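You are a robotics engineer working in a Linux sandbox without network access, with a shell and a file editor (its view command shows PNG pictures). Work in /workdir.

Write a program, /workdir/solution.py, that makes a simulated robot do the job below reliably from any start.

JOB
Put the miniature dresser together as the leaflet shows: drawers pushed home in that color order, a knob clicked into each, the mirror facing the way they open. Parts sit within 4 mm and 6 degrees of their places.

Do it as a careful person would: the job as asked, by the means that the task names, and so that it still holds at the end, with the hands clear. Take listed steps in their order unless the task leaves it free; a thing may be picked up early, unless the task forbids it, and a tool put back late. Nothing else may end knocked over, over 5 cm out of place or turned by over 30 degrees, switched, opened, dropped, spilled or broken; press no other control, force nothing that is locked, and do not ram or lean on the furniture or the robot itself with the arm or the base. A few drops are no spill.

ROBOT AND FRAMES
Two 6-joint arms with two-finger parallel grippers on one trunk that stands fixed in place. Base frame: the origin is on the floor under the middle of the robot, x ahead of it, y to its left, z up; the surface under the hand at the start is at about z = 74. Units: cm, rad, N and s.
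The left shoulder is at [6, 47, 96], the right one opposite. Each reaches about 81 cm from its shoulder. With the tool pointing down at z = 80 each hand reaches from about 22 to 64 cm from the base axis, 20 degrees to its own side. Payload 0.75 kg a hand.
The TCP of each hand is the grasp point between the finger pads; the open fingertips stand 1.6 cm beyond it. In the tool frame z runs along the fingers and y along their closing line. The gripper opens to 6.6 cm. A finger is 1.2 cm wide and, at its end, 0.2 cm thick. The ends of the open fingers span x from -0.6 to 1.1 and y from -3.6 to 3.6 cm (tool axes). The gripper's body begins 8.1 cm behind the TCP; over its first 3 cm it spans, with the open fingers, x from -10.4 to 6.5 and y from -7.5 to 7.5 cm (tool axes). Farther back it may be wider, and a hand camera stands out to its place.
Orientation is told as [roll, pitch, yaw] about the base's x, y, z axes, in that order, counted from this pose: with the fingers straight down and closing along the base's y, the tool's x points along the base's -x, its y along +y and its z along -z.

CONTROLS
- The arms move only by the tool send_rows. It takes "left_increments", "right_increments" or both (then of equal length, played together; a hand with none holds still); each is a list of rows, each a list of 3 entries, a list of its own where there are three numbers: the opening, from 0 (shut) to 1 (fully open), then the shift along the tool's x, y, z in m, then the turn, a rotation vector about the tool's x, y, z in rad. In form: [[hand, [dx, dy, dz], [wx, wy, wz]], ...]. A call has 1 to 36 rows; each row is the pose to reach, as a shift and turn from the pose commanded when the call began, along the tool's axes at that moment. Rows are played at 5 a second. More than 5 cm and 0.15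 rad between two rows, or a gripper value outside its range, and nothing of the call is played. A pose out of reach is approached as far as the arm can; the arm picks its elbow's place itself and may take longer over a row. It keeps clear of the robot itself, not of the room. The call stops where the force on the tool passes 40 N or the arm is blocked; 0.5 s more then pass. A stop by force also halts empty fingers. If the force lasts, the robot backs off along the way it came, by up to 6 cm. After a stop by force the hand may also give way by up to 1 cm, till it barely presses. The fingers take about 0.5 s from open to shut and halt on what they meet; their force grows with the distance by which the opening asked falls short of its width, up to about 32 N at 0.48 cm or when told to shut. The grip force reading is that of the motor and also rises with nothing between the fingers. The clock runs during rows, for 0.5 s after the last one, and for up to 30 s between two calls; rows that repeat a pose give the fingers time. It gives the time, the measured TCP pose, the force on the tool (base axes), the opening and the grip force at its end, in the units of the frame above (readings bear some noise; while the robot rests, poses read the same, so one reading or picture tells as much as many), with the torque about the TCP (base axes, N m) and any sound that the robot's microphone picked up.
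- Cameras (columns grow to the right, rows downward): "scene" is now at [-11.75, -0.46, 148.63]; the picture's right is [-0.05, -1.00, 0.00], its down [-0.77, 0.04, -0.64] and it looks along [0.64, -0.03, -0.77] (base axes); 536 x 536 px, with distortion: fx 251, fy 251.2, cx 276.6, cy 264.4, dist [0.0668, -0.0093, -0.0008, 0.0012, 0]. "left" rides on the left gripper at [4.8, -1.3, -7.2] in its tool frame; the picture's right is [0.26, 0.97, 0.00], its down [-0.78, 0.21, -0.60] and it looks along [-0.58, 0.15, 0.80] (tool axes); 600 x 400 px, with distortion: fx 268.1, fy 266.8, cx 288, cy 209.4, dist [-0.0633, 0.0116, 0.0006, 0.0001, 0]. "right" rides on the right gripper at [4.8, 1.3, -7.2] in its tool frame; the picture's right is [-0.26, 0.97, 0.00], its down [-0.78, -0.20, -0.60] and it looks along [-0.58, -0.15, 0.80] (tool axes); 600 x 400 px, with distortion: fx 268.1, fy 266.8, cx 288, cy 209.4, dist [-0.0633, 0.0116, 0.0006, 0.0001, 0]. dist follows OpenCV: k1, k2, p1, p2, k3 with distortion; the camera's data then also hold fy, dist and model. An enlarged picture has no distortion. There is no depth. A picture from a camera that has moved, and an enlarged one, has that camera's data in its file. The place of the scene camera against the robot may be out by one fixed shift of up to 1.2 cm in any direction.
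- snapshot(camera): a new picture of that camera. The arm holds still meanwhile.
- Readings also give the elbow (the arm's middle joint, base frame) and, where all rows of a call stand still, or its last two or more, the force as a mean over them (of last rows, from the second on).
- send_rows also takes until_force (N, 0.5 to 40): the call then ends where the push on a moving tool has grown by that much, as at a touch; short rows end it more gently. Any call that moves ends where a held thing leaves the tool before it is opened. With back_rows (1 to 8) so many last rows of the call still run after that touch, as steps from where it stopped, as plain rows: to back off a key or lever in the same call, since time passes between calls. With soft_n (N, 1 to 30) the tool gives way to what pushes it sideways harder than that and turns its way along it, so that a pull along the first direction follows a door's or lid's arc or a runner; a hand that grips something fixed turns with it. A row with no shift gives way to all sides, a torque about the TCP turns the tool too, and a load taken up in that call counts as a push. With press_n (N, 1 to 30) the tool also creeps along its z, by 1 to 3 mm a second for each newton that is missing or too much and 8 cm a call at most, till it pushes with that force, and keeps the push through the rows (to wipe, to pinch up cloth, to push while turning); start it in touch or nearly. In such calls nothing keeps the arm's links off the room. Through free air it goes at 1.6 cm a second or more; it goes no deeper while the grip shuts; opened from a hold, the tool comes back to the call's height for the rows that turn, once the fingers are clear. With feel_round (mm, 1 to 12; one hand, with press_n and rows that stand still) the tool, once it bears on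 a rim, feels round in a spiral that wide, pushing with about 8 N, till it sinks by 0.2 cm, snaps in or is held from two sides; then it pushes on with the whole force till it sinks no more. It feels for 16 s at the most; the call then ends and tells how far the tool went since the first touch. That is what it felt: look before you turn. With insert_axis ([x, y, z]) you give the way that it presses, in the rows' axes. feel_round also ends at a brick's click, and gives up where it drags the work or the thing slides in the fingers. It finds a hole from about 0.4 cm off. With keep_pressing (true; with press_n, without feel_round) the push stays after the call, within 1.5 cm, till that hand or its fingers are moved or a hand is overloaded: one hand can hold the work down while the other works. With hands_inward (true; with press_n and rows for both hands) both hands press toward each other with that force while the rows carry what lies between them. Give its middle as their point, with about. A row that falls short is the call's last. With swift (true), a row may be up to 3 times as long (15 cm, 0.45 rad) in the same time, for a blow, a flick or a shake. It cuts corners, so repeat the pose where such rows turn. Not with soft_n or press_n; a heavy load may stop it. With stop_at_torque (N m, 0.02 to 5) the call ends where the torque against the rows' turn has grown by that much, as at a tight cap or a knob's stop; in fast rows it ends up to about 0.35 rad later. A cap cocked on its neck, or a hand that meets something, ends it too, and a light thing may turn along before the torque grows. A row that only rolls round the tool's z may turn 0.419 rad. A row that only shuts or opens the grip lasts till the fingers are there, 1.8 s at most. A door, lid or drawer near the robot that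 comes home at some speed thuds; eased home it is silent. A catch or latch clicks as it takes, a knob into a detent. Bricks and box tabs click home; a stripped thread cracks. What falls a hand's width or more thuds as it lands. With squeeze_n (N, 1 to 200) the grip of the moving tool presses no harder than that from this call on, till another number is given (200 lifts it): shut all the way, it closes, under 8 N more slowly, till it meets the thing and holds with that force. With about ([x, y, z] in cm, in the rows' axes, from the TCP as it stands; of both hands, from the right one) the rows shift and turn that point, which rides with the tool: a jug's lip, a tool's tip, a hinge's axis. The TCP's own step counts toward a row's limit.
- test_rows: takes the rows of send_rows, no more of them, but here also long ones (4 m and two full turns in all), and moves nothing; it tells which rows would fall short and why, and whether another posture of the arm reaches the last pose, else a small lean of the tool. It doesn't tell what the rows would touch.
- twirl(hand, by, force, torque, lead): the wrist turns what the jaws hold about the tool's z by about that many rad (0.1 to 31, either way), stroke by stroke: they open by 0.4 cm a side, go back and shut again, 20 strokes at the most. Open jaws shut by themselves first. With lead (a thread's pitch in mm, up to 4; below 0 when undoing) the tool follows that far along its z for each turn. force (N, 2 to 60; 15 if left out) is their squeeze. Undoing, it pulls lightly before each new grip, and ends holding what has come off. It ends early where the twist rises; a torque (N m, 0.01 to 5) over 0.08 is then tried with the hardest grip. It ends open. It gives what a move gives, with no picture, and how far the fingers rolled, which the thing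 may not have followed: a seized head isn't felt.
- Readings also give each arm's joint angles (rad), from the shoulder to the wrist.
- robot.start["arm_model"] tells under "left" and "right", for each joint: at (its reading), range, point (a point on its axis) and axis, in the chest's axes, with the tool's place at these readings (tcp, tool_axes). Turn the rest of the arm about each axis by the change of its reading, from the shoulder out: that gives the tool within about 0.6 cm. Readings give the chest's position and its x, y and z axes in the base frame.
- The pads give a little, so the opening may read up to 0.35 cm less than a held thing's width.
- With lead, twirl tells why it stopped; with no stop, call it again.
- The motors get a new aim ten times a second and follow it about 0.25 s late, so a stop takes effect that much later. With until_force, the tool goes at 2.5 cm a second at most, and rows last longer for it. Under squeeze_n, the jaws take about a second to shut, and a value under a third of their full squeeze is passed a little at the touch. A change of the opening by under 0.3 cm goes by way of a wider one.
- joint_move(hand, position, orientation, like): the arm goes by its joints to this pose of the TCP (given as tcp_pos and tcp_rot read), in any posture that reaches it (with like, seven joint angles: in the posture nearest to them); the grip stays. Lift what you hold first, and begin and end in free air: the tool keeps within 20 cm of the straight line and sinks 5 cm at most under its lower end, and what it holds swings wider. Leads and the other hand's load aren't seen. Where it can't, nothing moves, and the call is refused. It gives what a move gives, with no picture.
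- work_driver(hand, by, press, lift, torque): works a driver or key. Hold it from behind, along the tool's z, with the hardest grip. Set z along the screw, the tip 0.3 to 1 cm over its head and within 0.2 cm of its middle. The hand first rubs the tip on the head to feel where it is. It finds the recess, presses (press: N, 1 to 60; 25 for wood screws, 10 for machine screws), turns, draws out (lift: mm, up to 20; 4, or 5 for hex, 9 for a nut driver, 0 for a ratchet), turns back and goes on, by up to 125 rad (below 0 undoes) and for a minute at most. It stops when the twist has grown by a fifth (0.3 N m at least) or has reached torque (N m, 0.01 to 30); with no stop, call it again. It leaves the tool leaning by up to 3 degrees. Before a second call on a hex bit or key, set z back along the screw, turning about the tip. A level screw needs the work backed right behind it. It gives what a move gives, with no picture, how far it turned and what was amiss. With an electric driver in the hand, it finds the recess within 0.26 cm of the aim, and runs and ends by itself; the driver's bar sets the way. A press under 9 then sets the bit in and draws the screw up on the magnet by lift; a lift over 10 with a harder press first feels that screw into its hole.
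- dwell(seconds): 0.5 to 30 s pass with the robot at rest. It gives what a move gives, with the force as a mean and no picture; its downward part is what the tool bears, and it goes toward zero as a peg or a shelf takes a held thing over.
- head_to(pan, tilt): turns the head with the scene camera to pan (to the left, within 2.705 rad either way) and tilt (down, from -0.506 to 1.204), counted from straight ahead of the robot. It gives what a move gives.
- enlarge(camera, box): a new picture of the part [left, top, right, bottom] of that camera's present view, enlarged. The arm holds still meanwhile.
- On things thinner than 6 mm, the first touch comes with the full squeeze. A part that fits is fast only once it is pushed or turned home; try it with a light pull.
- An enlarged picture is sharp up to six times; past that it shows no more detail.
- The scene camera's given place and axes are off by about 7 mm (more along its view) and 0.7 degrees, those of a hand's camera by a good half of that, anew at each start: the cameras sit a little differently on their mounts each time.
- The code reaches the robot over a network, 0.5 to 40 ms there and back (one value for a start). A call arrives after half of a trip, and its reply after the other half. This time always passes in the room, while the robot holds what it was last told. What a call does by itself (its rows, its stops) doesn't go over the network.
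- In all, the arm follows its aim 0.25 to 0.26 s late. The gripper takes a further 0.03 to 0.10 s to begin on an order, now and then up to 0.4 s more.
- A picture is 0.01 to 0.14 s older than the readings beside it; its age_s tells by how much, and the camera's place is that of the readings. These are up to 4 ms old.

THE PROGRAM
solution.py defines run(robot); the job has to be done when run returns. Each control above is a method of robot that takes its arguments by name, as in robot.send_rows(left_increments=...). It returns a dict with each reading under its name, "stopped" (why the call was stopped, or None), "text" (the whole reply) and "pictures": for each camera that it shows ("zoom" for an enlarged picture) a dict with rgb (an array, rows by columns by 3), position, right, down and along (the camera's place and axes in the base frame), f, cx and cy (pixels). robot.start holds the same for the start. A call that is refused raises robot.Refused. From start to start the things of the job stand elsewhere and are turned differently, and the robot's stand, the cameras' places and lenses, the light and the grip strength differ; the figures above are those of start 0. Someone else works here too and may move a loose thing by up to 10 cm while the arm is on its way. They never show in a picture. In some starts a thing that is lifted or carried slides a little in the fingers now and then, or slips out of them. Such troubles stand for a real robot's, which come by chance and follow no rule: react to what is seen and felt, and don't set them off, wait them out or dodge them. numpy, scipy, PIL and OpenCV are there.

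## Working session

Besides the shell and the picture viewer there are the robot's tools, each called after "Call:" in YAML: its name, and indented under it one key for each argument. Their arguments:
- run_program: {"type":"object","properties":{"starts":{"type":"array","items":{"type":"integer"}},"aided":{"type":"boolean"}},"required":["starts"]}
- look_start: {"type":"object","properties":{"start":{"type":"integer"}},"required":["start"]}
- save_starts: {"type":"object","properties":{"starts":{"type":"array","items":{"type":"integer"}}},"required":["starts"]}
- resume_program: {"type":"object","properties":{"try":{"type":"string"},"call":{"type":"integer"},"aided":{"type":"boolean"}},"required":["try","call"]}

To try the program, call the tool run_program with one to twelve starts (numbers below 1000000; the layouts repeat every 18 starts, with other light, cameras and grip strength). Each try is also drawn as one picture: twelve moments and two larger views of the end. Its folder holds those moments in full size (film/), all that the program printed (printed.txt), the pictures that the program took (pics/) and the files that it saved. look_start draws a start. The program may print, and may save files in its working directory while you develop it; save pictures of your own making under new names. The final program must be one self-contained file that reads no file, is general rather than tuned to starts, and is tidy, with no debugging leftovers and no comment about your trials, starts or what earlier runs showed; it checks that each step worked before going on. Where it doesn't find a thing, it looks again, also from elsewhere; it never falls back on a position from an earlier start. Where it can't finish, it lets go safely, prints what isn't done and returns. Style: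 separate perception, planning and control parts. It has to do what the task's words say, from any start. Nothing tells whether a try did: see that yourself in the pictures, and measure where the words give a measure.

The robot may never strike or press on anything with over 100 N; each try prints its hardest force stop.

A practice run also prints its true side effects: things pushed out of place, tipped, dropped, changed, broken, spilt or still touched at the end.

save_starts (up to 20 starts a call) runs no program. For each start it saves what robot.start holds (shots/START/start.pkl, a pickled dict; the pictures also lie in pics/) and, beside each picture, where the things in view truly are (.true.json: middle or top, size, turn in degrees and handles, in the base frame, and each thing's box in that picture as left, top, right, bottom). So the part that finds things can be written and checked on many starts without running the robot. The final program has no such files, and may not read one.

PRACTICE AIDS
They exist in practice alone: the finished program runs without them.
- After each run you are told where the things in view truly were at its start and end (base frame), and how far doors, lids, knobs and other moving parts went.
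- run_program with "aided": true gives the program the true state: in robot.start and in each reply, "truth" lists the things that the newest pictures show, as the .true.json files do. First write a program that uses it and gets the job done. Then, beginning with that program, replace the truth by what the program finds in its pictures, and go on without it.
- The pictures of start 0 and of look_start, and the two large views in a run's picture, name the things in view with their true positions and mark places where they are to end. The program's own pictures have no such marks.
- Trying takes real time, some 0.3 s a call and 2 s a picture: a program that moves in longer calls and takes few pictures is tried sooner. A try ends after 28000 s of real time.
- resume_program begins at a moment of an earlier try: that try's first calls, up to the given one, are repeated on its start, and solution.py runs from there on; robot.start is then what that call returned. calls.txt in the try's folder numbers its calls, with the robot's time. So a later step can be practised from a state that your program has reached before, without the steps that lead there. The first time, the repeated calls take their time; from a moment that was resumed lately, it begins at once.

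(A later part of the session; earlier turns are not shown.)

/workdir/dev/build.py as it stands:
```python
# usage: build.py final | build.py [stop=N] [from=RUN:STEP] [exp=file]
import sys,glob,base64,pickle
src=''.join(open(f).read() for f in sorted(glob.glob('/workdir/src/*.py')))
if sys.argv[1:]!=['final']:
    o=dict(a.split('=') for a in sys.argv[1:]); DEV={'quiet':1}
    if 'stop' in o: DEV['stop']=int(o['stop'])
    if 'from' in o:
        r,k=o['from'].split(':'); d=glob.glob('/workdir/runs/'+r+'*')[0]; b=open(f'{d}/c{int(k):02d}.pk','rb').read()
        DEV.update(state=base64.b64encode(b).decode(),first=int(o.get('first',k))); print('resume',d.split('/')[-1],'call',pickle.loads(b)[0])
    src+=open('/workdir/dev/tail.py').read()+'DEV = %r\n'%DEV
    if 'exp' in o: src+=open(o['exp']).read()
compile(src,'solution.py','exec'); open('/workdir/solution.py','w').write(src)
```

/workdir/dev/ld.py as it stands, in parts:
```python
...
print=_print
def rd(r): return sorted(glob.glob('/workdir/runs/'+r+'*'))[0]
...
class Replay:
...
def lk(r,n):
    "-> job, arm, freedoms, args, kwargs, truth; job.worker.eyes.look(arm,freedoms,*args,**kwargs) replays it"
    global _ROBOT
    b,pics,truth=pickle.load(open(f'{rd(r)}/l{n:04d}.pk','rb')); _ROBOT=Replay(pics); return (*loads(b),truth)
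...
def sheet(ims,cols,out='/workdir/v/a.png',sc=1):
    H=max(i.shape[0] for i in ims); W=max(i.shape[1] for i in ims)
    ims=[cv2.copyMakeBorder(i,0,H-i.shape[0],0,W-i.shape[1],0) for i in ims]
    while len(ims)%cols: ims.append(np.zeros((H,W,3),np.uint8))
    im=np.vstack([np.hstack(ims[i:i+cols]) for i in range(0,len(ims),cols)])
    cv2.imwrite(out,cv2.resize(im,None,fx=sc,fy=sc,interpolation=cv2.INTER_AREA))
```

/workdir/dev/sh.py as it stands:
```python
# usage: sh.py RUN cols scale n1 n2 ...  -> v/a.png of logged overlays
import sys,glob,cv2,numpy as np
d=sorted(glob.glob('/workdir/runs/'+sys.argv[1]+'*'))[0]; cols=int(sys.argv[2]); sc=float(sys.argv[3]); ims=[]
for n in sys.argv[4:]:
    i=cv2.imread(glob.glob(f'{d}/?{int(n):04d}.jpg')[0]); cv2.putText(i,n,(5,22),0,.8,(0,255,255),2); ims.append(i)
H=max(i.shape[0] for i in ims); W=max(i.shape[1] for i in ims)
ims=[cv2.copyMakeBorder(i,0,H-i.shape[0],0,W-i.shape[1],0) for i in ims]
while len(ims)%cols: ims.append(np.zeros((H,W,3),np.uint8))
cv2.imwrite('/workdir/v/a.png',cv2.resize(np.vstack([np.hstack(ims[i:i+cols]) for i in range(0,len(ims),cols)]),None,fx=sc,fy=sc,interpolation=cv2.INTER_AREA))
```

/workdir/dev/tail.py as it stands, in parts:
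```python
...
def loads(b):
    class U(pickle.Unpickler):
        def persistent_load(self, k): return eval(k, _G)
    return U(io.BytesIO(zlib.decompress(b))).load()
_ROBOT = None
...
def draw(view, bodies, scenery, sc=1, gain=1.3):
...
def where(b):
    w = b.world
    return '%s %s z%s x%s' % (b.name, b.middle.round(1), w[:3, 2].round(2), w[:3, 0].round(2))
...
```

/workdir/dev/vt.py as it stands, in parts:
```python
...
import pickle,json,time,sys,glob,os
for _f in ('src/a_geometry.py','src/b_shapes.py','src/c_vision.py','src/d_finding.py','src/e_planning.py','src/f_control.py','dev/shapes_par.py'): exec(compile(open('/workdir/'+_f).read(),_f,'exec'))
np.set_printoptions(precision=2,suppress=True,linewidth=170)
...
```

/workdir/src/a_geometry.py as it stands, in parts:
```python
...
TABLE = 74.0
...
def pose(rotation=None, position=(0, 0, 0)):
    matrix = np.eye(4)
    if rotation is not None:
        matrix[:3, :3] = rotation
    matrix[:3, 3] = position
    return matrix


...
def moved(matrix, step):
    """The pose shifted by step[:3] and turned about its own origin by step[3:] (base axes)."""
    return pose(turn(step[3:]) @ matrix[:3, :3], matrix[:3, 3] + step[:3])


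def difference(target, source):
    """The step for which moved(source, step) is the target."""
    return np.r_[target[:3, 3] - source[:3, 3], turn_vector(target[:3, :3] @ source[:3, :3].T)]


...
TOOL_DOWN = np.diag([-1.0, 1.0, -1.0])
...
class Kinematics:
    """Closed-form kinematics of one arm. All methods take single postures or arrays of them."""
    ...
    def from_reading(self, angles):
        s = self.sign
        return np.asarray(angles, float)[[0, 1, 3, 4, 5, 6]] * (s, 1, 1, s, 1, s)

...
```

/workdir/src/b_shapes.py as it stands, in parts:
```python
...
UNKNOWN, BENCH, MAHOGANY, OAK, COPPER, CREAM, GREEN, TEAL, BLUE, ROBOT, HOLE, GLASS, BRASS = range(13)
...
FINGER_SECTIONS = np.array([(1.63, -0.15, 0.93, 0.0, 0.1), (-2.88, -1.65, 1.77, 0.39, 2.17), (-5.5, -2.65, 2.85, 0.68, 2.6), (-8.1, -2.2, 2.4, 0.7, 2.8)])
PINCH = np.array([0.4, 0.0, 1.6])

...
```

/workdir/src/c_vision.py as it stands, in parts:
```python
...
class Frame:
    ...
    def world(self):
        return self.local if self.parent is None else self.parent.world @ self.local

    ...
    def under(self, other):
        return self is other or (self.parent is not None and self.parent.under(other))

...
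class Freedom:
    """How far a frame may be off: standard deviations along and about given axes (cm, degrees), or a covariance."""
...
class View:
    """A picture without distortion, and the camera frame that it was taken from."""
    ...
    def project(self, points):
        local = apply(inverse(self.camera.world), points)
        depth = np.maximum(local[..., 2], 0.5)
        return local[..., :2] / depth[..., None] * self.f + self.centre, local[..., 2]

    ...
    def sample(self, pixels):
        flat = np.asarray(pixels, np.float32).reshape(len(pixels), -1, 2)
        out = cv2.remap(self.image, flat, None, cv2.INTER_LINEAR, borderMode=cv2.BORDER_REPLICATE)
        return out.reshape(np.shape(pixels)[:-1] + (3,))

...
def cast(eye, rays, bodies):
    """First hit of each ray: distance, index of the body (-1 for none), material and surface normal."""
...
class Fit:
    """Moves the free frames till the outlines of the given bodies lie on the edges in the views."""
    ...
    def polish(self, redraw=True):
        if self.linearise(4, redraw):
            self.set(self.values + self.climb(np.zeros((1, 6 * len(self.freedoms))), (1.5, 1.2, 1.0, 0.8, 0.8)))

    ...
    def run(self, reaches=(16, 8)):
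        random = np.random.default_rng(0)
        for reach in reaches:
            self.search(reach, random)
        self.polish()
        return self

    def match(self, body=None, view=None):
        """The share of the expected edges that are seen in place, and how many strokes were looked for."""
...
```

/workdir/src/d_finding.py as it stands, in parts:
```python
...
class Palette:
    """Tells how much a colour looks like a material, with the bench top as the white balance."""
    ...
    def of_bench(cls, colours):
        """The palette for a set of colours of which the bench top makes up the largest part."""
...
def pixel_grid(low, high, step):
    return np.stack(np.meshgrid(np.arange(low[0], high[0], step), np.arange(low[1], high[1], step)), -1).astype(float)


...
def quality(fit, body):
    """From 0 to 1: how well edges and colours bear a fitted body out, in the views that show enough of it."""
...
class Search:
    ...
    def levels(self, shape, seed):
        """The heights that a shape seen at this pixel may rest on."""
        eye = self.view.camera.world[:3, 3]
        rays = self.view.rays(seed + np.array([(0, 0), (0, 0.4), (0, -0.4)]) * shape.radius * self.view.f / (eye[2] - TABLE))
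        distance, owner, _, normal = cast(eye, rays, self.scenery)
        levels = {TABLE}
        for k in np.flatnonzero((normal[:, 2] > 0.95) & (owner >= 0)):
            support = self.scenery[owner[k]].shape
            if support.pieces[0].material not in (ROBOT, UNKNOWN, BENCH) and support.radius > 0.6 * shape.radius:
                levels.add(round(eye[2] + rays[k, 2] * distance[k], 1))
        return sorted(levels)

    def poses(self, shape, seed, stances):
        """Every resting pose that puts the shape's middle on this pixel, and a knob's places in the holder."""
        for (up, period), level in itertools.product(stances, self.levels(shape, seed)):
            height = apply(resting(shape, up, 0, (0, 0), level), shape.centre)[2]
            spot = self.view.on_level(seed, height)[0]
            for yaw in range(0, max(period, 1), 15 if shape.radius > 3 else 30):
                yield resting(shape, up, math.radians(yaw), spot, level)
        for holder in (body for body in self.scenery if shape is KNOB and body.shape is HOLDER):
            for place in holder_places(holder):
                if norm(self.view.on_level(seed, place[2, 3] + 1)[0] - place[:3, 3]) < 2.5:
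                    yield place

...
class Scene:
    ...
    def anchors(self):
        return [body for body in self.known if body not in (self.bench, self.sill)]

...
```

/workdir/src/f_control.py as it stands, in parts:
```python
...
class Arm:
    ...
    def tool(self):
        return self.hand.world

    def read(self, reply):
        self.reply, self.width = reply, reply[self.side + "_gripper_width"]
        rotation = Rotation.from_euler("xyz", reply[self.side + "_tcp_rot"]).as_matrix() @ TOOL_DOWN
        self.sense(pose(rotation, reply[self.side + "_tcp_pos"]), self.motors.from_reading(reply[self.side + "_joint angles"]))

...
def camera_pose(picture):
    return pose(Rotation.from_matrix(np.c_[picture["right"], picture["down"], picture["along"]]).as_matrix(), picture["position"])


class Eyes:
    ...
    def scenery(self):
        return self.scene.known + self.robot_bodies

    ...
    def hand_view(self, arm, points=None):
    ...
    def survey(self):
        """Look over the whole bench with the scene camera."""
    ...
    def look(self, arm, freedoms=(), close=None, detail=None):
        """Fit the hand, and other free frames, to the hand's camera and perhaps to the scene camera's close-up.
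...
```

```bash
cd /workdir; python - <<'E'
import re
s=open('src/b_shapes.py').read()
s=re.sub(r"FINGER_SECTIONS = .*\n","FINGER_SECTIONS = np.array([(1.59, -0.18, 0.85, 0.0, 0.1), (-2.68, -1.65, 1.67, 0.4, 2.1), (-5.5, -2.65, 2.43, 0.68, 2.74), (-8.1, -2.2, 2.4, 0.7, 2.8)])\n",s)
s=s.replace("PINCH = np.array([0.4, 0.0, 1.6])","PINCH = np.array([0.33, 0.0, 1.6])")
open('src/b_shapes.py','w').write(s)
s=open('src/d_finding.py').read()
old=s[s.index("        eye = self.view.camera.world[:3, 3]\n        rays = self.view.rays(seed + np"):s.index("    def poses(self")]
new='''        eye = self.view.camera.world[:3, 3]
        rays = self.view.rays(seed + pixel_grid((-1, -1), (2, 2), 1).reshape(-1, 2) * 0.4 * shape.radius * self.view.f / (eye[2] - TABLE))
        distance, owner, material, normal = cast(eye, rays, self.scenery)
        heights = np.round(eye[2] + rays[:, 2] * distance, 1)[(normal[:, 2] > 0.95) & ~np.isin(material, (ROBOT, UNKNOWN, BENCH))]
        return sorted({TABLE, *(height for height in heights if (np.abs(heights - height) < 0.2).sum() > 4)})

'''
s=s.replace(old,new)
open('src/d_finding.py','w').write(s)
E
cat > dev/t15.py <<'E'
exec(open('/workdir/dev/ld.py').read())
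ims=[]
for r in sys.argv[1:]:
    r,n=r.split(':'); b,pics,truth=pickle.load(open(f'{rd(r)}/s{int(n):04d}.pk','rb')); _ROBOT=Replay(pics[-1:]); job=loads(b); E=job.worker.eyes; S=job.scene
    v=View(_ROBOT.pics[0],E.camera)
    spots = np.stack(np.meshgrid(np.arange(25, 50), np.arange(-35, 36), [TABLE]), -1).reshape(-1, 1, 3)
    E.palette=v.palette=E.palette or Palette.of_bench(v.sample(v.project(spots)[0])[:, 0])
    E.panorama=lambda:v
    t=time.time(); E.survey(); print(r,'%.1fs'%(time.time()-t),[p.name for p in S.parts if p not in S.known])
    F=Fit([v],S.anchors(),[Freedom(E.camera,.01,.01)],E.scenery()); F.polish()
    for k in S.knobs:
        if k in S.known: print('  ',where(k),quality(F,k))
    ims.append(draw(v,S.anchors(),E.scenery(),2)[300:900,1100:])
sheet(ims,1)
E
python dev/t15.py 010_start0:10 010_start1:10
```

```text
010_start0 8.4s ['knob']
   knob [ 26.9 -35.1  75.4] z[-0.  0.  1.] x[1.   0.01 0.  ] 0.8199588362189348
   knob [ 32.  -37.   75.8] z[-0.  0.  1.] x[ 1. -0.  0.] 0.8476819310313294
   knob [ 36.6 -28.4  75.4] z[-0.  0.  1.] x[ 1. -0.  0.] 0.7859327767327263
010_start1 11.5s ['knob']
   knob [ 28.5 -30.2  75.4] z[-0. -0.  1.] x[1.   0.01 0.  ] 0.7898453496285126
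   knob [ 29.5 -17.3  75.4] z[ 0. -0.  1.] x[ 1. -0. -0.] 0.8053693598924154
   knob [36.7 -1.8 75.4] z[-0.  0.  1.] x[ 1. -0.  0.] 0.8168411002861341
```

View /workdir/v/a.png

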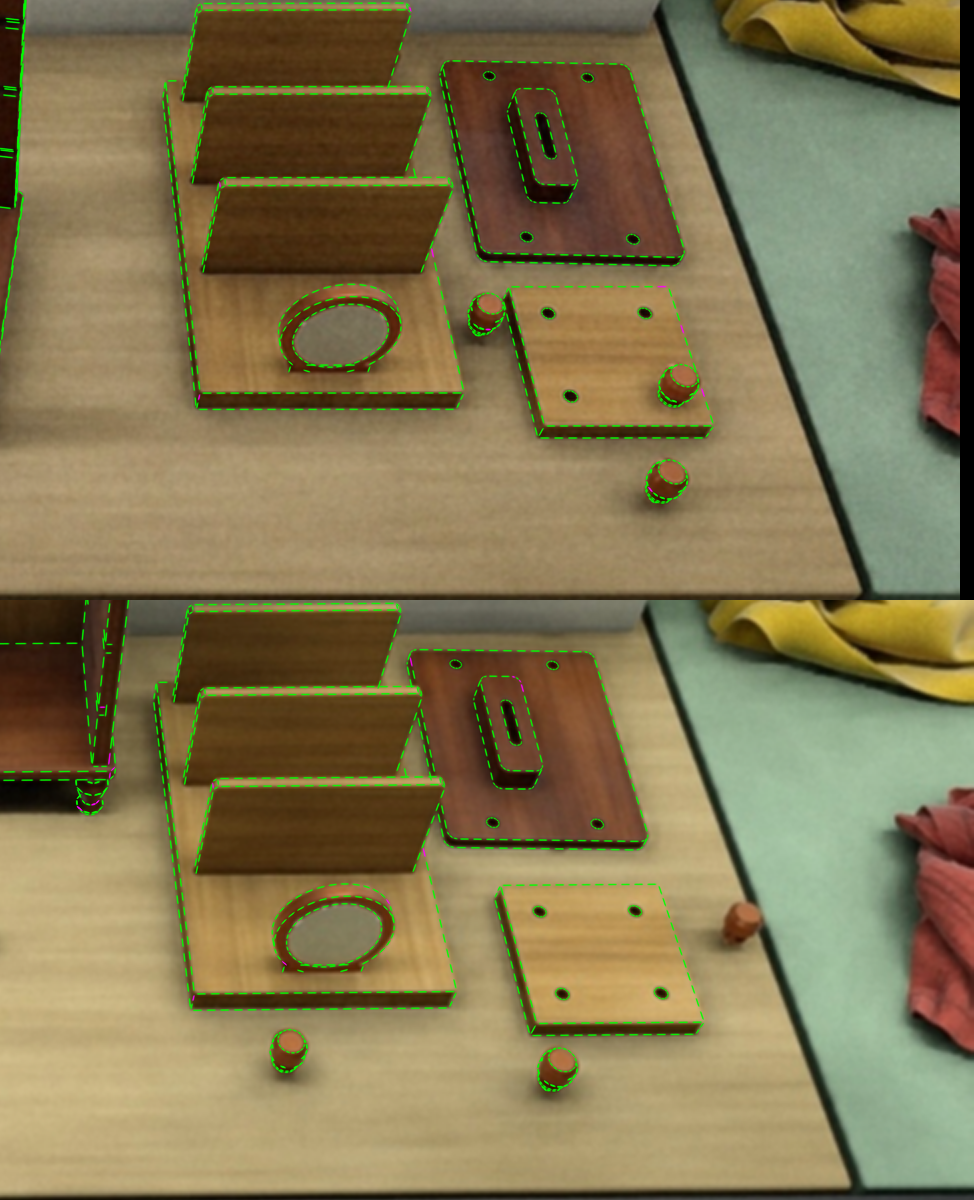

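```bash
cd /workdir; python dev/build.py stop=6
```

```text
(no output)
```

Call:
run_program:
  starts: [1,7]
  aided: true

```text
start 1: the program ran to its end; ended at 172 s after 113 calls; force stops 0; side effects: mini shelf0 is still touched; picture: runs/011_start1/film.png
truly, at the start (base frame, cm): miniature dresser middle [49.8, -2.2, 85.7], turned -90.0 degrees; shelf board middle [40.0, -18.7, 78.6], turned -90.0 degrees; shelf board middle [46.0, -18.7, 78.6], turned -90.0 degrees; shelf board middle [52.0, -18.7, 78.6], turned -90.0 degrees; dresser top middle [49.4, -32.7, 75.2], turned -2.0 degrees; oval mirror middle [34.0, -18.7, 78.3], turned -90.0 degrees; blue drawer middle [40.3, 14.9, 78.4], turned -176.0 degrees; teal drawer middle [48.6, 23.1, 78.4], turned -8.0 degrees; green drawer middle [33.3, 26.4, 78.4], turned -172.0 degrees; cream drawer middle [53.3, 12.2, 78.4], turned -102.0 degrees; copper knob middle [27.9, -29.1, 75.4], turned 157.0 degrees; copper knob middle [36.3, -40.7, 75.4], turned -108.0 degrees; copper knob middle [36.4, -0.9, 75.4], turned -36.0 degrees; copper knob middle [29.0, -16.3, 75.4], turned 127.0 degrees; leaflet middle [64.1, 13.8, 99.5], turned -90.0 degrees; door key middle [36.3, 37.5, 77.5], turned -90.0 degrees
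truly, at the end (base frame, cm): miniature dresser middle [37.3, -2.3, 78.9], turned -90.0 degrees; shelf board middle [34.5, -2.2, 87.9], turned 89.0 degrees; shelf board middle [46.0, -18.7, 78.6], turned -90.0 degrees; shelf board middle [52.0, -18.7, 78.6], turned -90.0 degrees; dresser top middle [49.4, -32.7, 75.2], turned -2.0 degrees; oval mirror middle [34.0, -18.7, 78.3], turned -90.0 degrees; blue drawer middle [40.3, 14.9, 78.4], turned -176.0 degrees; teal drawer middle [48.6, 23.1, 78.4], turned -8.0 degrees; green drawer middle [33.3, 26.4, 78.4], turned -172.0 degrees; cream drawer middle [53.3, 12.2, 78.4], turned -102.0 degrees; copper knob middle [27.9, -29.1, 75.4], turned 157.0 degrees; copper knob middle [36.3, -40.7, 75.4], turned -108.0 degrees; copper knob middle [37.5, -30.8, 75.8], turned 55.0 degrees; copper knob middle [29.0, -16.3, 75.4], turned 127.0 degrees; leaflet middle [64.1, 13.8, 99.5], turned -90.0 degrees; door key middle [36.3, 37.5, 77.5], turned -90.0 degrees
Traceback (most recent call last):
  File "solution.py", line 2239, in run
    _JOB.attempt(name, step) if hasattr(_JOB, 'attempt') else step()
                                                              ~~~~^^
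  File "solution.py", line 2070, in <lambda>
    + [(f"fit shelf {k + 1}", lambda k=k: self.fit_shelf(k)) for k in range(3)]
                                          ~~~~~~~~~~~~~~^^^
  File "solution.py", line 2115, in fit_shelf
    raise Setback("the shelf does not enter")
<run_path>.Setback: the shelf does not enter

== end #113 t=172 real=252

start 7: the program ran to its end; ended at 173 s after 106 calls; force stops 0; side effects: mini shelf0 is still touched; mini shelf0 does not stay where it was left; picture: runs/011_start7/film.png
truly, at the start (base frame, cm): miniature dresser middle [49.8, -2.2, 85.7], turned -90.0 degrees; shelf board middle [40.0, -18.7, 78.6], turned -90.0 degrees; shelf board middle [46.0, -18.7, 78.6], turned -90.0 degrees; shelf board middle [52.0, -18.7, 78.6], turned -90.0 degrees; dresser top middle [49.5, -33.4, 75.2], turned 0.0 degrees; oval mirror middle [34.0, -18.7, 78.3], turned -90.0 degrees; blue drawer middle [37.8, 18.6, 78.4], turned 163.0 degrees; teal drawer middle [50.9, 12.5, 78.4], turned -56.0 degrees; green drawer middle [48.6, 30.3, 78.4], turned -5.0 degrees; cream drawer middle [33.2, -0.2, 78.4], turned -93.0 degrees; copper knob middle [35.7, -26.2, 75.4], turned -131.0 degrees; copper knob middle [39.1, -27.9, 75.4], turned -81.0 degrees; copper knob middle [28.3, -24.7, 75.4], turned 17.0 degrees; copper knob middle [43.1, -11.3, 75.4], turned -54.0 degrees; leaflet middle [64.2, 15.3, 99.5], turned -90.0 degrees; door key middle [36.3, 37.5, 77.5], turned -90.0 degrees
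truly, at the end (base frame, cm): miniature dresser middle [37.4, -1.7, 78.9], turned -90.0 degrees; shelf board middle [34.6, -1.7, 88.2], turned 90.0 degrees; shelf board middle [46.0, -18.7, 78.6], turned -90.0 degrees; shelf board middle [52.0, -18.7, 78.6], turned -90.0 degrees; dresser top middle [49.5, -33.4, 75.2], turned 0.0 degrees; oval mirror middle [34.0, -18.7, 78.3], turned -90.0 degrees; blue drawer middle [37.8, 18.6, 78.4], turned 163.0 degrees; teal drawer middle [38.4, 11.0, 78.4], turned -8.0 degrees; green drawer middle [48.6, 30.3, 78.4], turned -5.0 degrees; cream drawer middle [30.4, 31.0, 78.4], turned 173.0 degrees; copper knob middle [35.7, -26.2, 75.4], turned -131.0 degrees; copper knob middle [39.1, -27.9, 75.4], turned -81.0 degrees; copper knob middle [28.3, -24.7, 75.4], turned 17.0 degrees; copper knob middle [43.1, -11.3, 75.4], turned -54.0 degrees; leaflet middle [64.2, 15.3, 99.5], turned -90.0 degrees; door key middle [36.3, 37.5, 77.5], turned -90.0 degrees
Traceback (most recent call last):
  File "solution.py", line 2239, in run
    _JOB.attempt(name, step) if hasattr(_JOB, 'attempt') else step()
                                                              ~~~~^^
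  File "solution.py", line 2070, in <lambda>
    + [(f"fit shelf {k + 1}", lambda k=k: self.fit_shelf(k)) for k in range(3)]
                                          ~~~~~~~~~~~~~~^^^
  File "solution.py", line 2115, in fit_shelf
    raise Setback("the shelf does not enter")
<run_path>.Setback: the shelf does not enter

== end #106 t=173 real=253
```

```bash
cd /workdir; for s in 1 7; do sed -n '/== 1/,$p' runs/011_start$s/trace.txt | cut -c1-200; done
```

```text
== 1 clear the site  #28 t=62 real=85
   plan knob right last=True from [37. -2. 77.] along [ 0.07  0.16 -0.98] to [ 38. -32.  77.] along [-0.16  0.06 -0.98] cam [ 0.91 -0.37 -0.17] 1.8s
   #30 look r 0.83/270 hand 0.13 0.1 | knob q0.77 0.05 0.0  1.5s
   #34 fingers (0,) -> 1.55
   #39 look r 0.88/264 0.90/531 hand 0.13 0.3 | knob q0.51 0.13 1.0 | holder q0.92 0.01 0.0  3.1s
  align [ 0.08 -0.03 -1.93] [ 0.2  1.  -0.2]
   #45 look r 0.89/290 0.89/486 hand 0.11 0.2 | knob q0.48 0.02 0.2 | holder q0.91 0.00 0.0  2.2s
  align [ 0.02  0.1  -0.01] [-0.5 -0.1 -1.3]
   #50 look r 0.88/283 hand 0.10 0.2 | knob q0.50 0.01 0.4 | holder q0.90 0.03 0.0  1.2s
  align [0.02 0.15 0.01] [ 0.2 -0.1  3.1]
   #55 look r 0.88/281 hand 0.13 0.2 | knob q0.53 0.02 0.2 | holder q0.90 0.01 0.0  1.3s
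  align [ 0.11  0.12 -0.02] [-0.  -0.5  4. ]
   #60 look r 0.89/286 hand 0.11 0.1 | knob q0.53 0.01 0.2 | holder q0.89 0.00 0.0  1.2s
  align [0.07 0.1  0.04] [-0.4 -0.6  3.8]
   #66 fingers (3.4,) -> 3.37
   #71 survey missing [] moved [] 6.0s
== 2 lay the carcass down  #71 t=118 real=168
   plan carcass right last=True from [46. -9. 86.] along [ 0.97  0.01 -0.26] to [38. -9. 83.] along [-0.28 -0.   -0.96] cam [-0.96 -0.    0.28] 0.2s
   #73 look r 0.86/241 hand 0.09 0.2 | carcass q0.77 0.10 0.1  1.6s
   #76 fingers (0,) -> 0.86
   #79 look r 0.75/329 0.82/514 hand 0.07 0.3 | carcass q0.78 0.21 0.8  3.4s
   #82 look r 0.76/305 0.82/497 hand 0.02 0.1 | carcass q0.79 0.02 0.1  2.7s
   #85 fingers (3.0,) -> 2.97
   #88 look r 0.82/382 0.83/551 hand 0.05 0.1 | carcass q0.80 0.18 0.2  3.1s
   #92 survey missing [] moved [] 3.9s
== 3 fit shelf 1  #92 t=146 real=214
   plan shelf right last=True from [ 40. -19.  83.] along [ 0.   -0.17 -0.98] to [35. -4. 83.] along [-0.02  0.17 -0.99] cam [0.   0.99 0.17] 0.1s
   #94 look r 0.86/334 hand 0.10 0.1 | shelf q0.89 0.09 0.1  1.3s
   #99 fingers (0,) -> 0.40
   #103 look r 0.81/249 0.84/612 hand 0.06 0.1 | shelf q0.87 0.14 0.5 | carcass q0.79 0.02 0.0  3.3s
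  align [-0.02  0.25 -1.16] [0.5 0.2 0. ]
   #110 look r 0.81/251 0.84/602 hand 0.07 0.1 | shelf q0.87 0.00 0.1 | carcass q0.78 0.00 0.0  2.5s
  align [-0.03  0.07 -0.01] [-0.6 -0.1  0.1]
  entered 8.653845079018865 [1.6, 3.0, 8.4]
   #113 look r 0.82/254 0.85/539 hand 0.10 0.1 | shelf q0.87 0.23 3.9 | carcass q0.78 0.02 0.0  2.3s
  entered 8.71186414726121
Traceback (most recent call last):
  File "solution.py", line 2239, in run
    _JOB.attempt(name, step) if hasattr(_JOB, 'attempt') else step()
                                                              ~~~~^^
  File "solution.py", line 2070, in <lambda>
    + [(f"fit shelf {k + 1}", lambda k=k: self.fit_shelf(k)) for k in range(3)]
                                          ~~~~~~~~~~~~~~^^^
  File "solution.py", line 2115, in fit_shelf
    raise Setback("the shelf does not enter")
<run_path>.Setback: the shelf does not enter

== end #113 t=172 real=252
== 1 clear the site  #30 t=61 real=80
   plan cream left last=True from [31. -0. 83.] along [-0.01 -0.17 -0.98] to [29. 30. 83.] along [-0.17  0.02 -0.98] cam [-0.98  0.11  0.17] 0.1s
   #32 look l 0.86/219 hand 0.10 0.2 | cream q0.99 0.06 0.1  1.5s
   #36 fingers (0,) -> 3.99
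   #39 look l 0.85/192 hand 0.04 0.3 | cream q0.96 0.08 0.5  1.6s
   #41 fingers (5.8,) -> 5.78
   #43 look l 0.86/213 hand 0.06 0.2 | cream q0.98 0.09 0.0  1.1s
   #47 survey missing [] moved [] 3.4s
   plan teal left last=True from [49. 13. 83.] along [ 0.19 -0.28 -0.94] to [36. 11. 83.] along [ 0.34 -0.05 -0.94] cam [ 0.93 -0.13  0.34] 1.3s
   #49 look l 0.85/281 hand 0.07 0.3 | teal q0.95 0.03 0.4  1.4s
   #52 fingers (0,) -> 3.99
   #56 look l 0.80/300 hand 0.07 0.4 | teal q0.96 0.03 1.1  1.7s
   #58 fingers (5.8,) -> 5.78
   #60 look l 0.78/325 hand 0.08 0.3 | teal q0.96 0.26 0.0  1.3s
   #64 survey missing [] moved [] 3.4s
== 2 lay the carcass down  #64 t=122 real=171
   plan carcass right last=True from [44. -8. 86.] along [ 0.96 -0.   -0.26] to [36. -8. 83.] along [-0.28 -0.   -0.96] cam [-0.96 -0.    0.28] 0.2s
   #66 look r 0.83/229 hand 0.21 0.5 | carcass q0.73 0.13 0.3  1.1s
   #71 fingers (0,) -> 0.87
   #74 look r 0.75/317 0.79/564 hand 0.08 0.1 | carcass q0.79 0.16 0.8  3.1s
   #77 look r 0.73/280 0.80/543 hand 0.06 0.1 | carcass q0.80 0.02 0.1  2.5s
   #80 fingers (3.0,) -> 2.96
   #83 look r 0.78/406 0.82/589 hand 0.07 0.1 | carcass q0.81 0.11 0.3  3.1s
   #87 survey missing [] moved [] 3.7s
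== 3 fit shelf 1  #87 t=150 real=216
   plan shelf right last=True from [ 38. -19.  83.] along [ 0.   -0.17 -0.98] to [33. -3. 83.] along [-0.02  0.17 -0.98] cam [0.   0.99 0.17] 0.1s
   #89 look r 0.85/272 hand 0.07 0.4 | shelf q0.89 0.06 0.0  1.3s
   #92 fingers (0,) -> 0.38
   #96 look r 0.80/244 0.82/623 hand 0.05 0.2 | shelf q0.89 0.30 0.2 | carcass q0.77 0.01 0.1  2.6s
  align [ 0.11 -0.37 -1.32] [-0.2 -0.3  0. ]
   #103 look r 0.81/237 0.83/627 hand 0.08 0.1 | shelf q0.89 0.03 0.3 | carcass q0.78 0.01 0.0  2.2s
  align [ 0.07 -0.06  0.04] [-0.6 -0.2  0. ]
  entered 8.979151799206178 [3.3, 2.6, 15.0]
   #106 look r 0.81/221 0.82/572 hand 0.10 0.1 | shelf q0.88 0.07 1.2 | carcass q0.79 0.02 0.0  2.3s
  entered 9.018437258319082
Traceback (most recent call last):
  File "solution.py", line 2239, in run
    _JOB.attempt(name, step) if hasattr(_JOB, 'attempt') else step()
                                                              ~~~~^^
  File "solution.py", line 2070, in <lambda>
    + [(f"fit shelf {k + 1}", lambda k=k: self.fit_shelf(k)) for k in range(3)]
                                          ~~~~~~~~~~~~~~^^^
  File "solution.py", line 2115, in fit_shelf
    raise Setback("the shelf does not enter")
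<run_path>.Setback: the shelf does not enter

== end #106 t=173 real=253
```

```bash
cd /workdir; python dev/sh.py 011_start1 1 1.1 110 113 55
```

```text
(no output)
```

View /workdir/v/a.png

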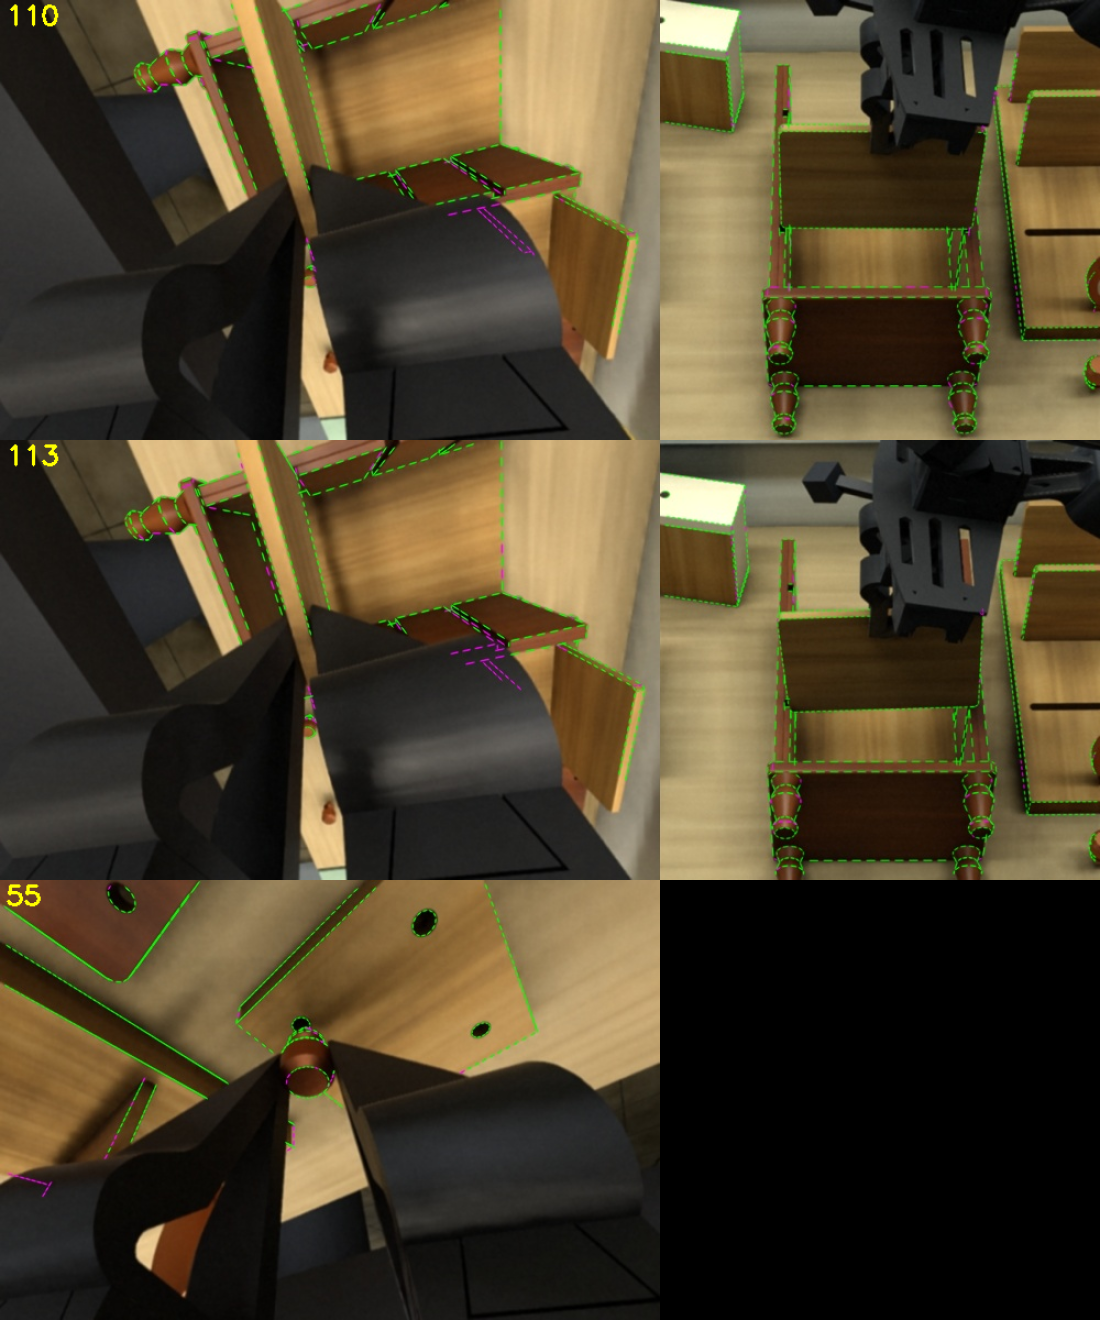

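```bash
cd /workdir; cat > dev/t16.py <<'E'
exec(open('/workdir/dev/ld.py').read())
r=sys.argv[1]; lo,hi=int(sys.argv[2]),int(sys.argv[3])
class RR: pass
_ROBOT=None
SV,LOG=pickle.load(open(rd(r)+'/log.pkl','rb')); K={s:Kinematics(s,(0,0,96)) for s in ('left','right')}
for n,side,q0,a0,aims,q1,load,stop,F in SV:
    if lo<=n<=hi:
        d=difference(K[side].tool(q1),K[side].tool(q0))
        print(n,len(aims),'daim',np.round(1000*(aims[-1]-a0)).astype(int),'dq',np.round(1000*(q1-q0),1),'lag',np.round(1000*(aims[-1]-q1)).astype(int),d[:3],F)
    elif False: pass
for n,name,k,rep in LOG:
    if lo<=n<=hi and name=='snapshot': print(n,rep.keys()); break
E
python dev/t16.py 011_start1 39 65; python dev/t16.py 011_start1 103 113
```

```text
40 5 daim [-22  54  -4  20 -36 -30] dq [-11.   60.  -11.5  20.1 -34.3 -25.8] lag [ -4  -8 -13   0   1  -1] [ 0.3  -0.06 -1.97] [-6.4, -1.2, 2.8]
41 2 daim [0 0 0 2 7 0] dq [ 0.2  1.9 -3.5  1.   7.3 -0.1] lag [-4 -9 -9  1  1  0] [-0.04  0.03  0.02] [-7.7, -3.1, 1.9]
42 2 daim [ 0  0  0  0  4 -3] dq [-1.5 -0.2 -0.1 -0.1  6.9 -1.3] lag [-3 -9 -9  2 -2 -2] [-0.1  -0.08  0.03] [-7.1, -2.2, 2.6]
43 2 daim [  0   0   0   2   0 -29] dq [ -0.3  -0.7   0.9   3.2  -2.1 -27.7] lag [ -2  -9 -10   0   0  -3] [0.01 0.04 0.01] [-4.5, -0.5, 1.0]
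46 2 daim [ 0  0 -1  5  0 23] dq [ 1.2  1.6 -2.7  5.5 -3.  11.3] lag [ -3  -8 -12   2   5   8] [ 0.1   0.16 -0.01] [-1.8, -1.0, 1.2]
47 2 daim [ 0  0  0  0  3 42] dq [-0.2  1.7 -2.9  1.7  7.5 42.8] lag [ -3 -10  -9   0   1   7] [-0.06  0.02  0.02] [-2.9, -1.3, 0.4]
48 2 daim [-1  0  0  0  0  6] dq [-0.1 -0.  -0.4 -0.1  0.5  0.1] lag [ -4 -10  -9   1   1  13] [0.01 0.   0.01] [-4.5, -0.6, 0.9]
49 2 daim [-1  0  0  0  0 13] dq [-2.2 -0.2 -0.1 -0.7  0.9 18.8] lag [ -3 -10  -9   1   0   7] [ 0.03 -0.08  0.01] [-2.6, -0.6, 1.8]
51 2 daim [ 0  0 -1  8  0  0] dq [ 1.5  2.  -5.5  0.8  4.6  3.9] lag [ -3 -10  -9   9   1   4] [0.06 0.11 0.04] [-3.9, -1.2, 0.6]
52 2 daim [  0   1   0   3   0 -13] dq [-0.  -0.4  1.2 10.2 -5.2 -7.6] lag [ -3  -8 -11   2   6  -2] [0.03 0.16 0.  ] [-1.8, 0.9, 1.9]
53 2 daim [-4  0  0  0  6 10] dq [-1.6  0.7 -0.5  0.6  4.8  7.7] lag [ -5  -9 -10   1   7   1] [-0.06 -0.06  0.  ] [-4.8, -0.9, 1.5]
54 2 daim [-2  1  0  0  0  3] dq [-2.8  0.4 -1.5  1.1  7.   2.6] lag [-4 -8 -9  0  0  1] [-0.04 -0.08  0.04] [-4.6, -0.4, 0.3]
56 2 daim [ 0  2 -4  4  0  0] dq [ 1.5  5.9 -6.   2.7  2.2  1.2] lag [ -5  -8 -12   3   2   1] [ 0.06  0.13 -0.09] [-5.4, -2.1, 3.1]
57 2 daim [ -5   0   0   9   0 -15] dq [-4.8  0.4 -0.5  9.  -2.3 -6.4] lag [ -5  -8 -12   3   5  -7] [0.11 0.   0.01] [-4.1, -0.4, 2.2]
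58 2 daim [ 0  0  0  0  2 34] dq [-1.1  0.6 -0.6  0.6  5.2 19. ] lag [ -4  -9 -11   2   2   8] [-0.07 -0.04  0.01] [-8.1, -2.9, 1.7]
59 2 daim [  0   0   0   0   0 -38] dq [ -0.5   0.   -0.6   1.6   1.9 -32.4] lag [ -4  -9 -11   1   0   2] [-0.01  0.01  0.02] [-5.8, -1.2, 2.1]
61 2 daim [ 0  0 -2  4  0 12] dq [ 1.1  3.2 -5.   3.8  2.6  5.2] lag [ -4  -9 -13   3   1   8] [ 0.07  0.14 -0.01] [-4.7, -2.6, 1.6]
62 2 daim [-1  0  0  0  0  6] dq [-0.7  0.5 -0.9  0.7 -0.1  2.9] lag [ -4  -9 -12   2   1  11] [ 0.04 -0.    0.  ] [-4.6, -1.3, 1.7]
63 2 daim [ 0  0  0  0  0 38] dq [-0.6  0.2 -1.5  0.3 -0.2 41.2] lag [ -4 -10 -10   2   1   8] [0.07 0.01 0.02] [-3.2, -0.1, 1.3]
64 2 daim [0 0 0 0 4 2] dq [-0.8 -0.1  0.6  1.7 -1.8 -2. ] lag [ -3 -10 -11   0   7  12] [ 0.02  0.   -0.01] [-2.8, -0.5, 1.2]
65 4 daim [  22   35   16  -29  -40 -109] dq [ 14.2  29.9   1.6 -25.5 -33.1 -94.3] lag [ 5 -4  4 -3  0 -3] [-0.08 -0.01 -1.26] [2.8, -0.3, 5.4]
44 dict_keys(['stopped', 'text', 'taken', 'truth'])
104 3 daim [-12   9  32  11 -45 -19] dq [ -1.   14.   19.4  11.5 -28.8  -7.8] lag [ -4 -12   4   2 -11  -6] [-0.08  0.13 -1.25] [0.5, 2.0, 3.5]
105 2 daim [-1  0  0  0 -6 -1] dq [-0.9  1.5  2.5  1.6 -5.3 -3.1] lag [ -4 -14   2   1 -12  -4] [ 0.04  0.02 -0.14] [-3.4, -2.1, 1.6]
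106 2 daim [ -1 -26   0   0  -2   0] dq [ -3.2  -4.7   6.2   1.6 -13.5  -3.5] lag [ -2 -35  -4  -1  -1   0] [0.2  0.02 0.09] [6.7, 10.1, -0.8]
107 2 daim [ 0 -6  5  3  0  0] dq [-0.6 -3.6  0.3  0.2  1.2 -0.3] lag [ -2 -37   1   2  -2   0] [ 0.01 -0.03  0.18] [9.1, 13.4, -0.7]
108 2 daim [ 0 -1  4  4  0 -1] dq [ 0.6 -5.2  9.   3.1 -3.4  0.9] lag [ -2 -34  -4   4   1  -2] [-0.16 -0.07  0.  ] [8.8, 12.5, -0.6]
111 3 daim [ 10  47  18 -10 -31   5] dq [  7.5   9.5  14.9  -3.4 -36.9   1.5] lag [ 2  5 -3 -5  9  6] [-0.07  0.4  -0.89] [1.6, 3.0, 8.4]
109 dict_keys(['stopped', 'text', 'taken', 'truth'])
```

```bash
cd /workdir; cat > dev/t17.py <<'E'
exec(open('/workdir/dev/ld.py').read())
r=sys.argv[1]; ref=None; prev=None
for n in map(int,sys.argv[2:]):
    job,arm,fr,a,k,truth=lk(r,n); E=job.worker.eyes; S=job.scene
    if ref is None: ref={i:b.local.copy() for i,b in enumerate(S.known) if b.parent is None}; st=arm.model.state.copy()
    for i,b in enumerate(S.known):
        if i in ref and b.parent is None: b.local=ref[i].copy()
    v=E.hand_view(arm,k.get('detail')); q=arm.q.copy(); before=arm.tool.copy()
    B=[b for b in S.anchors() if not b.under(arm.hand)]
    f=Fit([v],B,[Freedom(arm.hand,.5,1,pivot=arm.tool[:3,3])],E.scenery()).run((8,4)); f.polish()
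    seen=arm.tool.copy(); arm.model.state=st.copy(); read=arm.model.tool(q)
    if prev: print(n,'seen',difference(seen,prev[0])*[1,1,1,57,57,57],'read',difference(read,prev[1])*[1,1,1,57,57,57],'dq',1000*(q-prev[2]),'%.2f'%f.match()[0])
    prev=(seen,read,q)
print(q)
E
python dev/t17.py 011_start1 39 45 50 55 60;python dev/t17.py 011_start1 103 110 113; python dev/t17.py 011_start7 96 103 106
```

```text
45 seen [ 0.11 -0.19 -1.92  0.98  1.26  1.09] read [ 0.11 -0.15 -1.91  0.63  1.3   1.19] dq [-13.34  58.99 -10.78  22.27 -24.56 -54.57] 0.90
50 seen [ 0.04 -0.    0.02 -0.51  0.44 -4.41] read [ 0.04  0.    0.   -0.61  0.43 -4.41] dq [-2.72  0.91 -1.18  5.29  0.69 72.41] 0.90
55 seen [-0.05  0.01  0.04  0.32  0.49 -0.96] read [-0.06  0.01  0.07  0.25  0.48 -0.97] dq [-4.04 -0.38 -0.63 10.87  6.33  5.78] 0.89
60 seen [ 0.06  0.01 -0.04  0.37  0.32  0.24] read [ 0.04 -0.01 -0.05  0.55  0.3   0.19] dq [ -6.01   3.7   -2.7   11.7    3.2  -18.08] 0.89
[ 0.37  0.44  1.98  0.25  0.9  -2.41]
110 seen [ 0.02  0.01 -1.16  1.15  0.14 -0.05] read [ 0.06  0.   -1.14  1.09  0.3   0.01] dq [ -7.1    1.05  39.36  19.22 -51.34 -17.43] 0.77
113 seen [-0.    0.33 -0.87  0.45 -0.75  0.12] read [-0.    0.34 -0.86  0.44 -0.69  0.12] dq [  5.99   8.2   16.37  -4.46 -38.12  -0.03] 0.80
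[0.94 0.54 1.27 0.16 1.19 2.54]
103 seen [ 0.02 -0.38 -1.33  0.12 -0.03  0.06] read [ 0.04 -0.38 -1.34  0.15 -0.05  0.07] dq [ -5.26  -4.49  53.21   3.51 -50.19 -13.39] 0.79
106 seen [ 0.19 -0.   -0.46  0.19 -0.79 -0.18] read [ 0.23  0.05 -0.48  0.08 -0.65 -0.18] dq [  0.32   4.13   9.17  -8.66 -21.33   2.67] 0.79
[0.99 0.56 1.21 0.06 1.22 2.46]
```

```bash
cd /workdir; cat > dev/t18.py <<'E'
exec(open('/workdir/dev/ld.py').read())
from scipy.optimize import least_squares
for r in sys.argv[1:]:
  D={'left':[],'right':[]}
  for f in sorted(glob.glob(rd(r)+'/l0*.pk')):
    job,arm,fr,a,k,truth=lk(r,int(f[-7:-3])); p=_ROBOT.pics[0]; rep=arm.reply; s=arm.side
    T=pose(Rotation.from_euler("xyz", rep[s+"_tcp_rot"]).as_matrix() @ TOOL_DOWN, rep[s+"_tcp_pos"])
    D[s].append((T,camera_pose(p),arm.motors.tool(arm.motors.from_reading(rep[s+'_joint angles'])),arm.mount))
  for s,L in D.items():
    M0=L[0][3]
    for which in (0,2):
      for base in (0,1):
        def res(x): 
            return np.concatenate([difference(moved(l[which],base*x[6:])@moved(M0,x[:6]),l[1])*[1,1,1,20,20,20] for l in L]+[x*1e-3])
        o=least_squares(res,np.zeros(12),loss='soft_l1',f_scale=.03); e=res(o.x)[:-12].reshape(-1,6)
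        print(r,s,len(L),'tcp' if which==0 else 'joints','bias' if base else 'nobias',np.median(abs(e),0).round(3),moved(M0,o.x[:6])[:3,3],(o.x[6:]*[1,1,1,1000,1000,1000]) if base else '')
print(rep[s+'_tcp_pos'],rep[s+'_tcp_rot'],rep[s+'_joint angles'],p['position'],p['along'])
E
python dev/t18.py 011_start1 011_start7
```

```text
011_start1 left 4 tcp nobias [0.03 0.03 0.03 0.01 0.02 0.01] [ 4.83 -1.28 -7.29] 
011_start1 left 4 tcp bias [0.03 0.03 0.01 0.01 0.02 0.01] [ 4.82 -1.26 -7.2 ] [-0.07  0.04  0.09 -0.74 -0.33  0.98]
011_start1 left 4 joints nobias [0.07 0.06 0.07 0.02 0.02 0.01] [ 4.86 -1.28 -7.35] 
011_start1 left 4 joints bias [0.01 0.02 0.03 0.   0.01 0.01] [ 4.82 -1.28 -7.2 ] [-0.09  0.04  0.17 -1.38 -1.27  0.24]
011_start1 right 18 tcp nobias [0.01 0.05 0.01 0.01 0.02 0.01] [ 4.83  1.27 -7.26] 
011_start1 right 18 tcp bias [0.01 0.01 0.01 0.01 0.01 0.01] [ 4.83  1.27 -7.23] [ 0.01 -0.06  0.03 -0.05 -1.08  0.49]
011_start1 right 18 joints nobias [0.02 0.07 0.02 0.01 0.03 0.01] [ 4.84  1.28 -7.32] 
011_start1 right 18 joints bias [0.02 0.01 0.03 0.01 0.01 0.01] [ 4.82  1.27 -7.24] [-0.01 -0.09  0.07 -0.31 -1.19  0.36]
011_start7 left 10 tcp nobias [0.04 0.02 0.01 0.01 0.02 0.01] [ 4.86 -1.29 -7.29] 
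011_start7 left 10 tcp bias [0.01 0.01 0.01 0.   0.01 0.01] [ 4.84 -1.27 -7.24] [0.02 0.   0.06 0.61 1.26 0.62]
011_start7 left 10 joints nobias [0.01 0.04 0.01 0.01 0.02 0.01] [ 4.87 -1.29 -7.33] 
011_start7 left 10 joints bias [0.01 0.01 0.03 0.01 0.01 0.01] [ 4.85 -1.28 -7.24] [-0.01  0.04  0.09  0.42  1.18  1.57]
011_start7 right 12 tcp nobias [0.01 0.04 0.01 0.01 0.02 0.01] [ 4.83  1.28 -7.26] 
011_start7 right 12 tcp bias [0.01 0.02 0.01 0.01 0.01 0.01] [ 4.83  1.28 -7.25] [-0.01  0.03  0.01  0.55  0.76  0.43]
011_start7 right 12 joints nobias [0.05 0.03 0.02 0.01 0.03 0.02] [ 4.85  1.27 -7.29] 
011_start7 right 12 joints bias [0.02 0.01 0.02 0.01 0.01 0.01] [ 4.82  1.26 -7.25] [-0.05  0.03  0.05  0.58  1.31 -0.33]
[34.57, -1.78, 92.28] [0.05, 0.152, -1.485] [0.986, 0.565, 0.0, 1.211, 0.058, 1.215, 2.459] [ 35.16   1.98 100.26] [-0.07 -0.46 -0.89]
```

```bash
cd /workdir; python - <<'E'
exec(open('/workdir/dev/ld.py').read())
ims=[]
for n,i in ((30,0),(39,0),(39,1),(45,1)):
    job,arm,fr,a,k,truth=lk('011_start1',n); E=job.worker.eyes; knob=fr[0].node
    pics=list(_ROBOT.pics); f=E.look(arm,fr,*a,**k); v=f.views[i]; c=v.project(knob.middle)[0].astype(int); h=50 if i==0 else 33; sc=300/(2*h)
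    raw=np.clip(v.image[...,::-1]*1.8,0,255).astype(np.uint8)
    ims.append(cv2.resize(raw[c[1]-h:c[1]+h,c[0]-h:c[0]+h],(300,300),interpolation=cv2.INTER_CUBIC))
    S=int(round(sc)); d=draw(v,[knob],E.scenery(),S,1.8); ims.append(cv2.resize(d[(c[1]-h)*S:(c[1]+h)*S,(c[0]-h)*S:(c[0]+h)*S],(300,300)))
sheet(ims,4)
E
```

```text
(no output)
```

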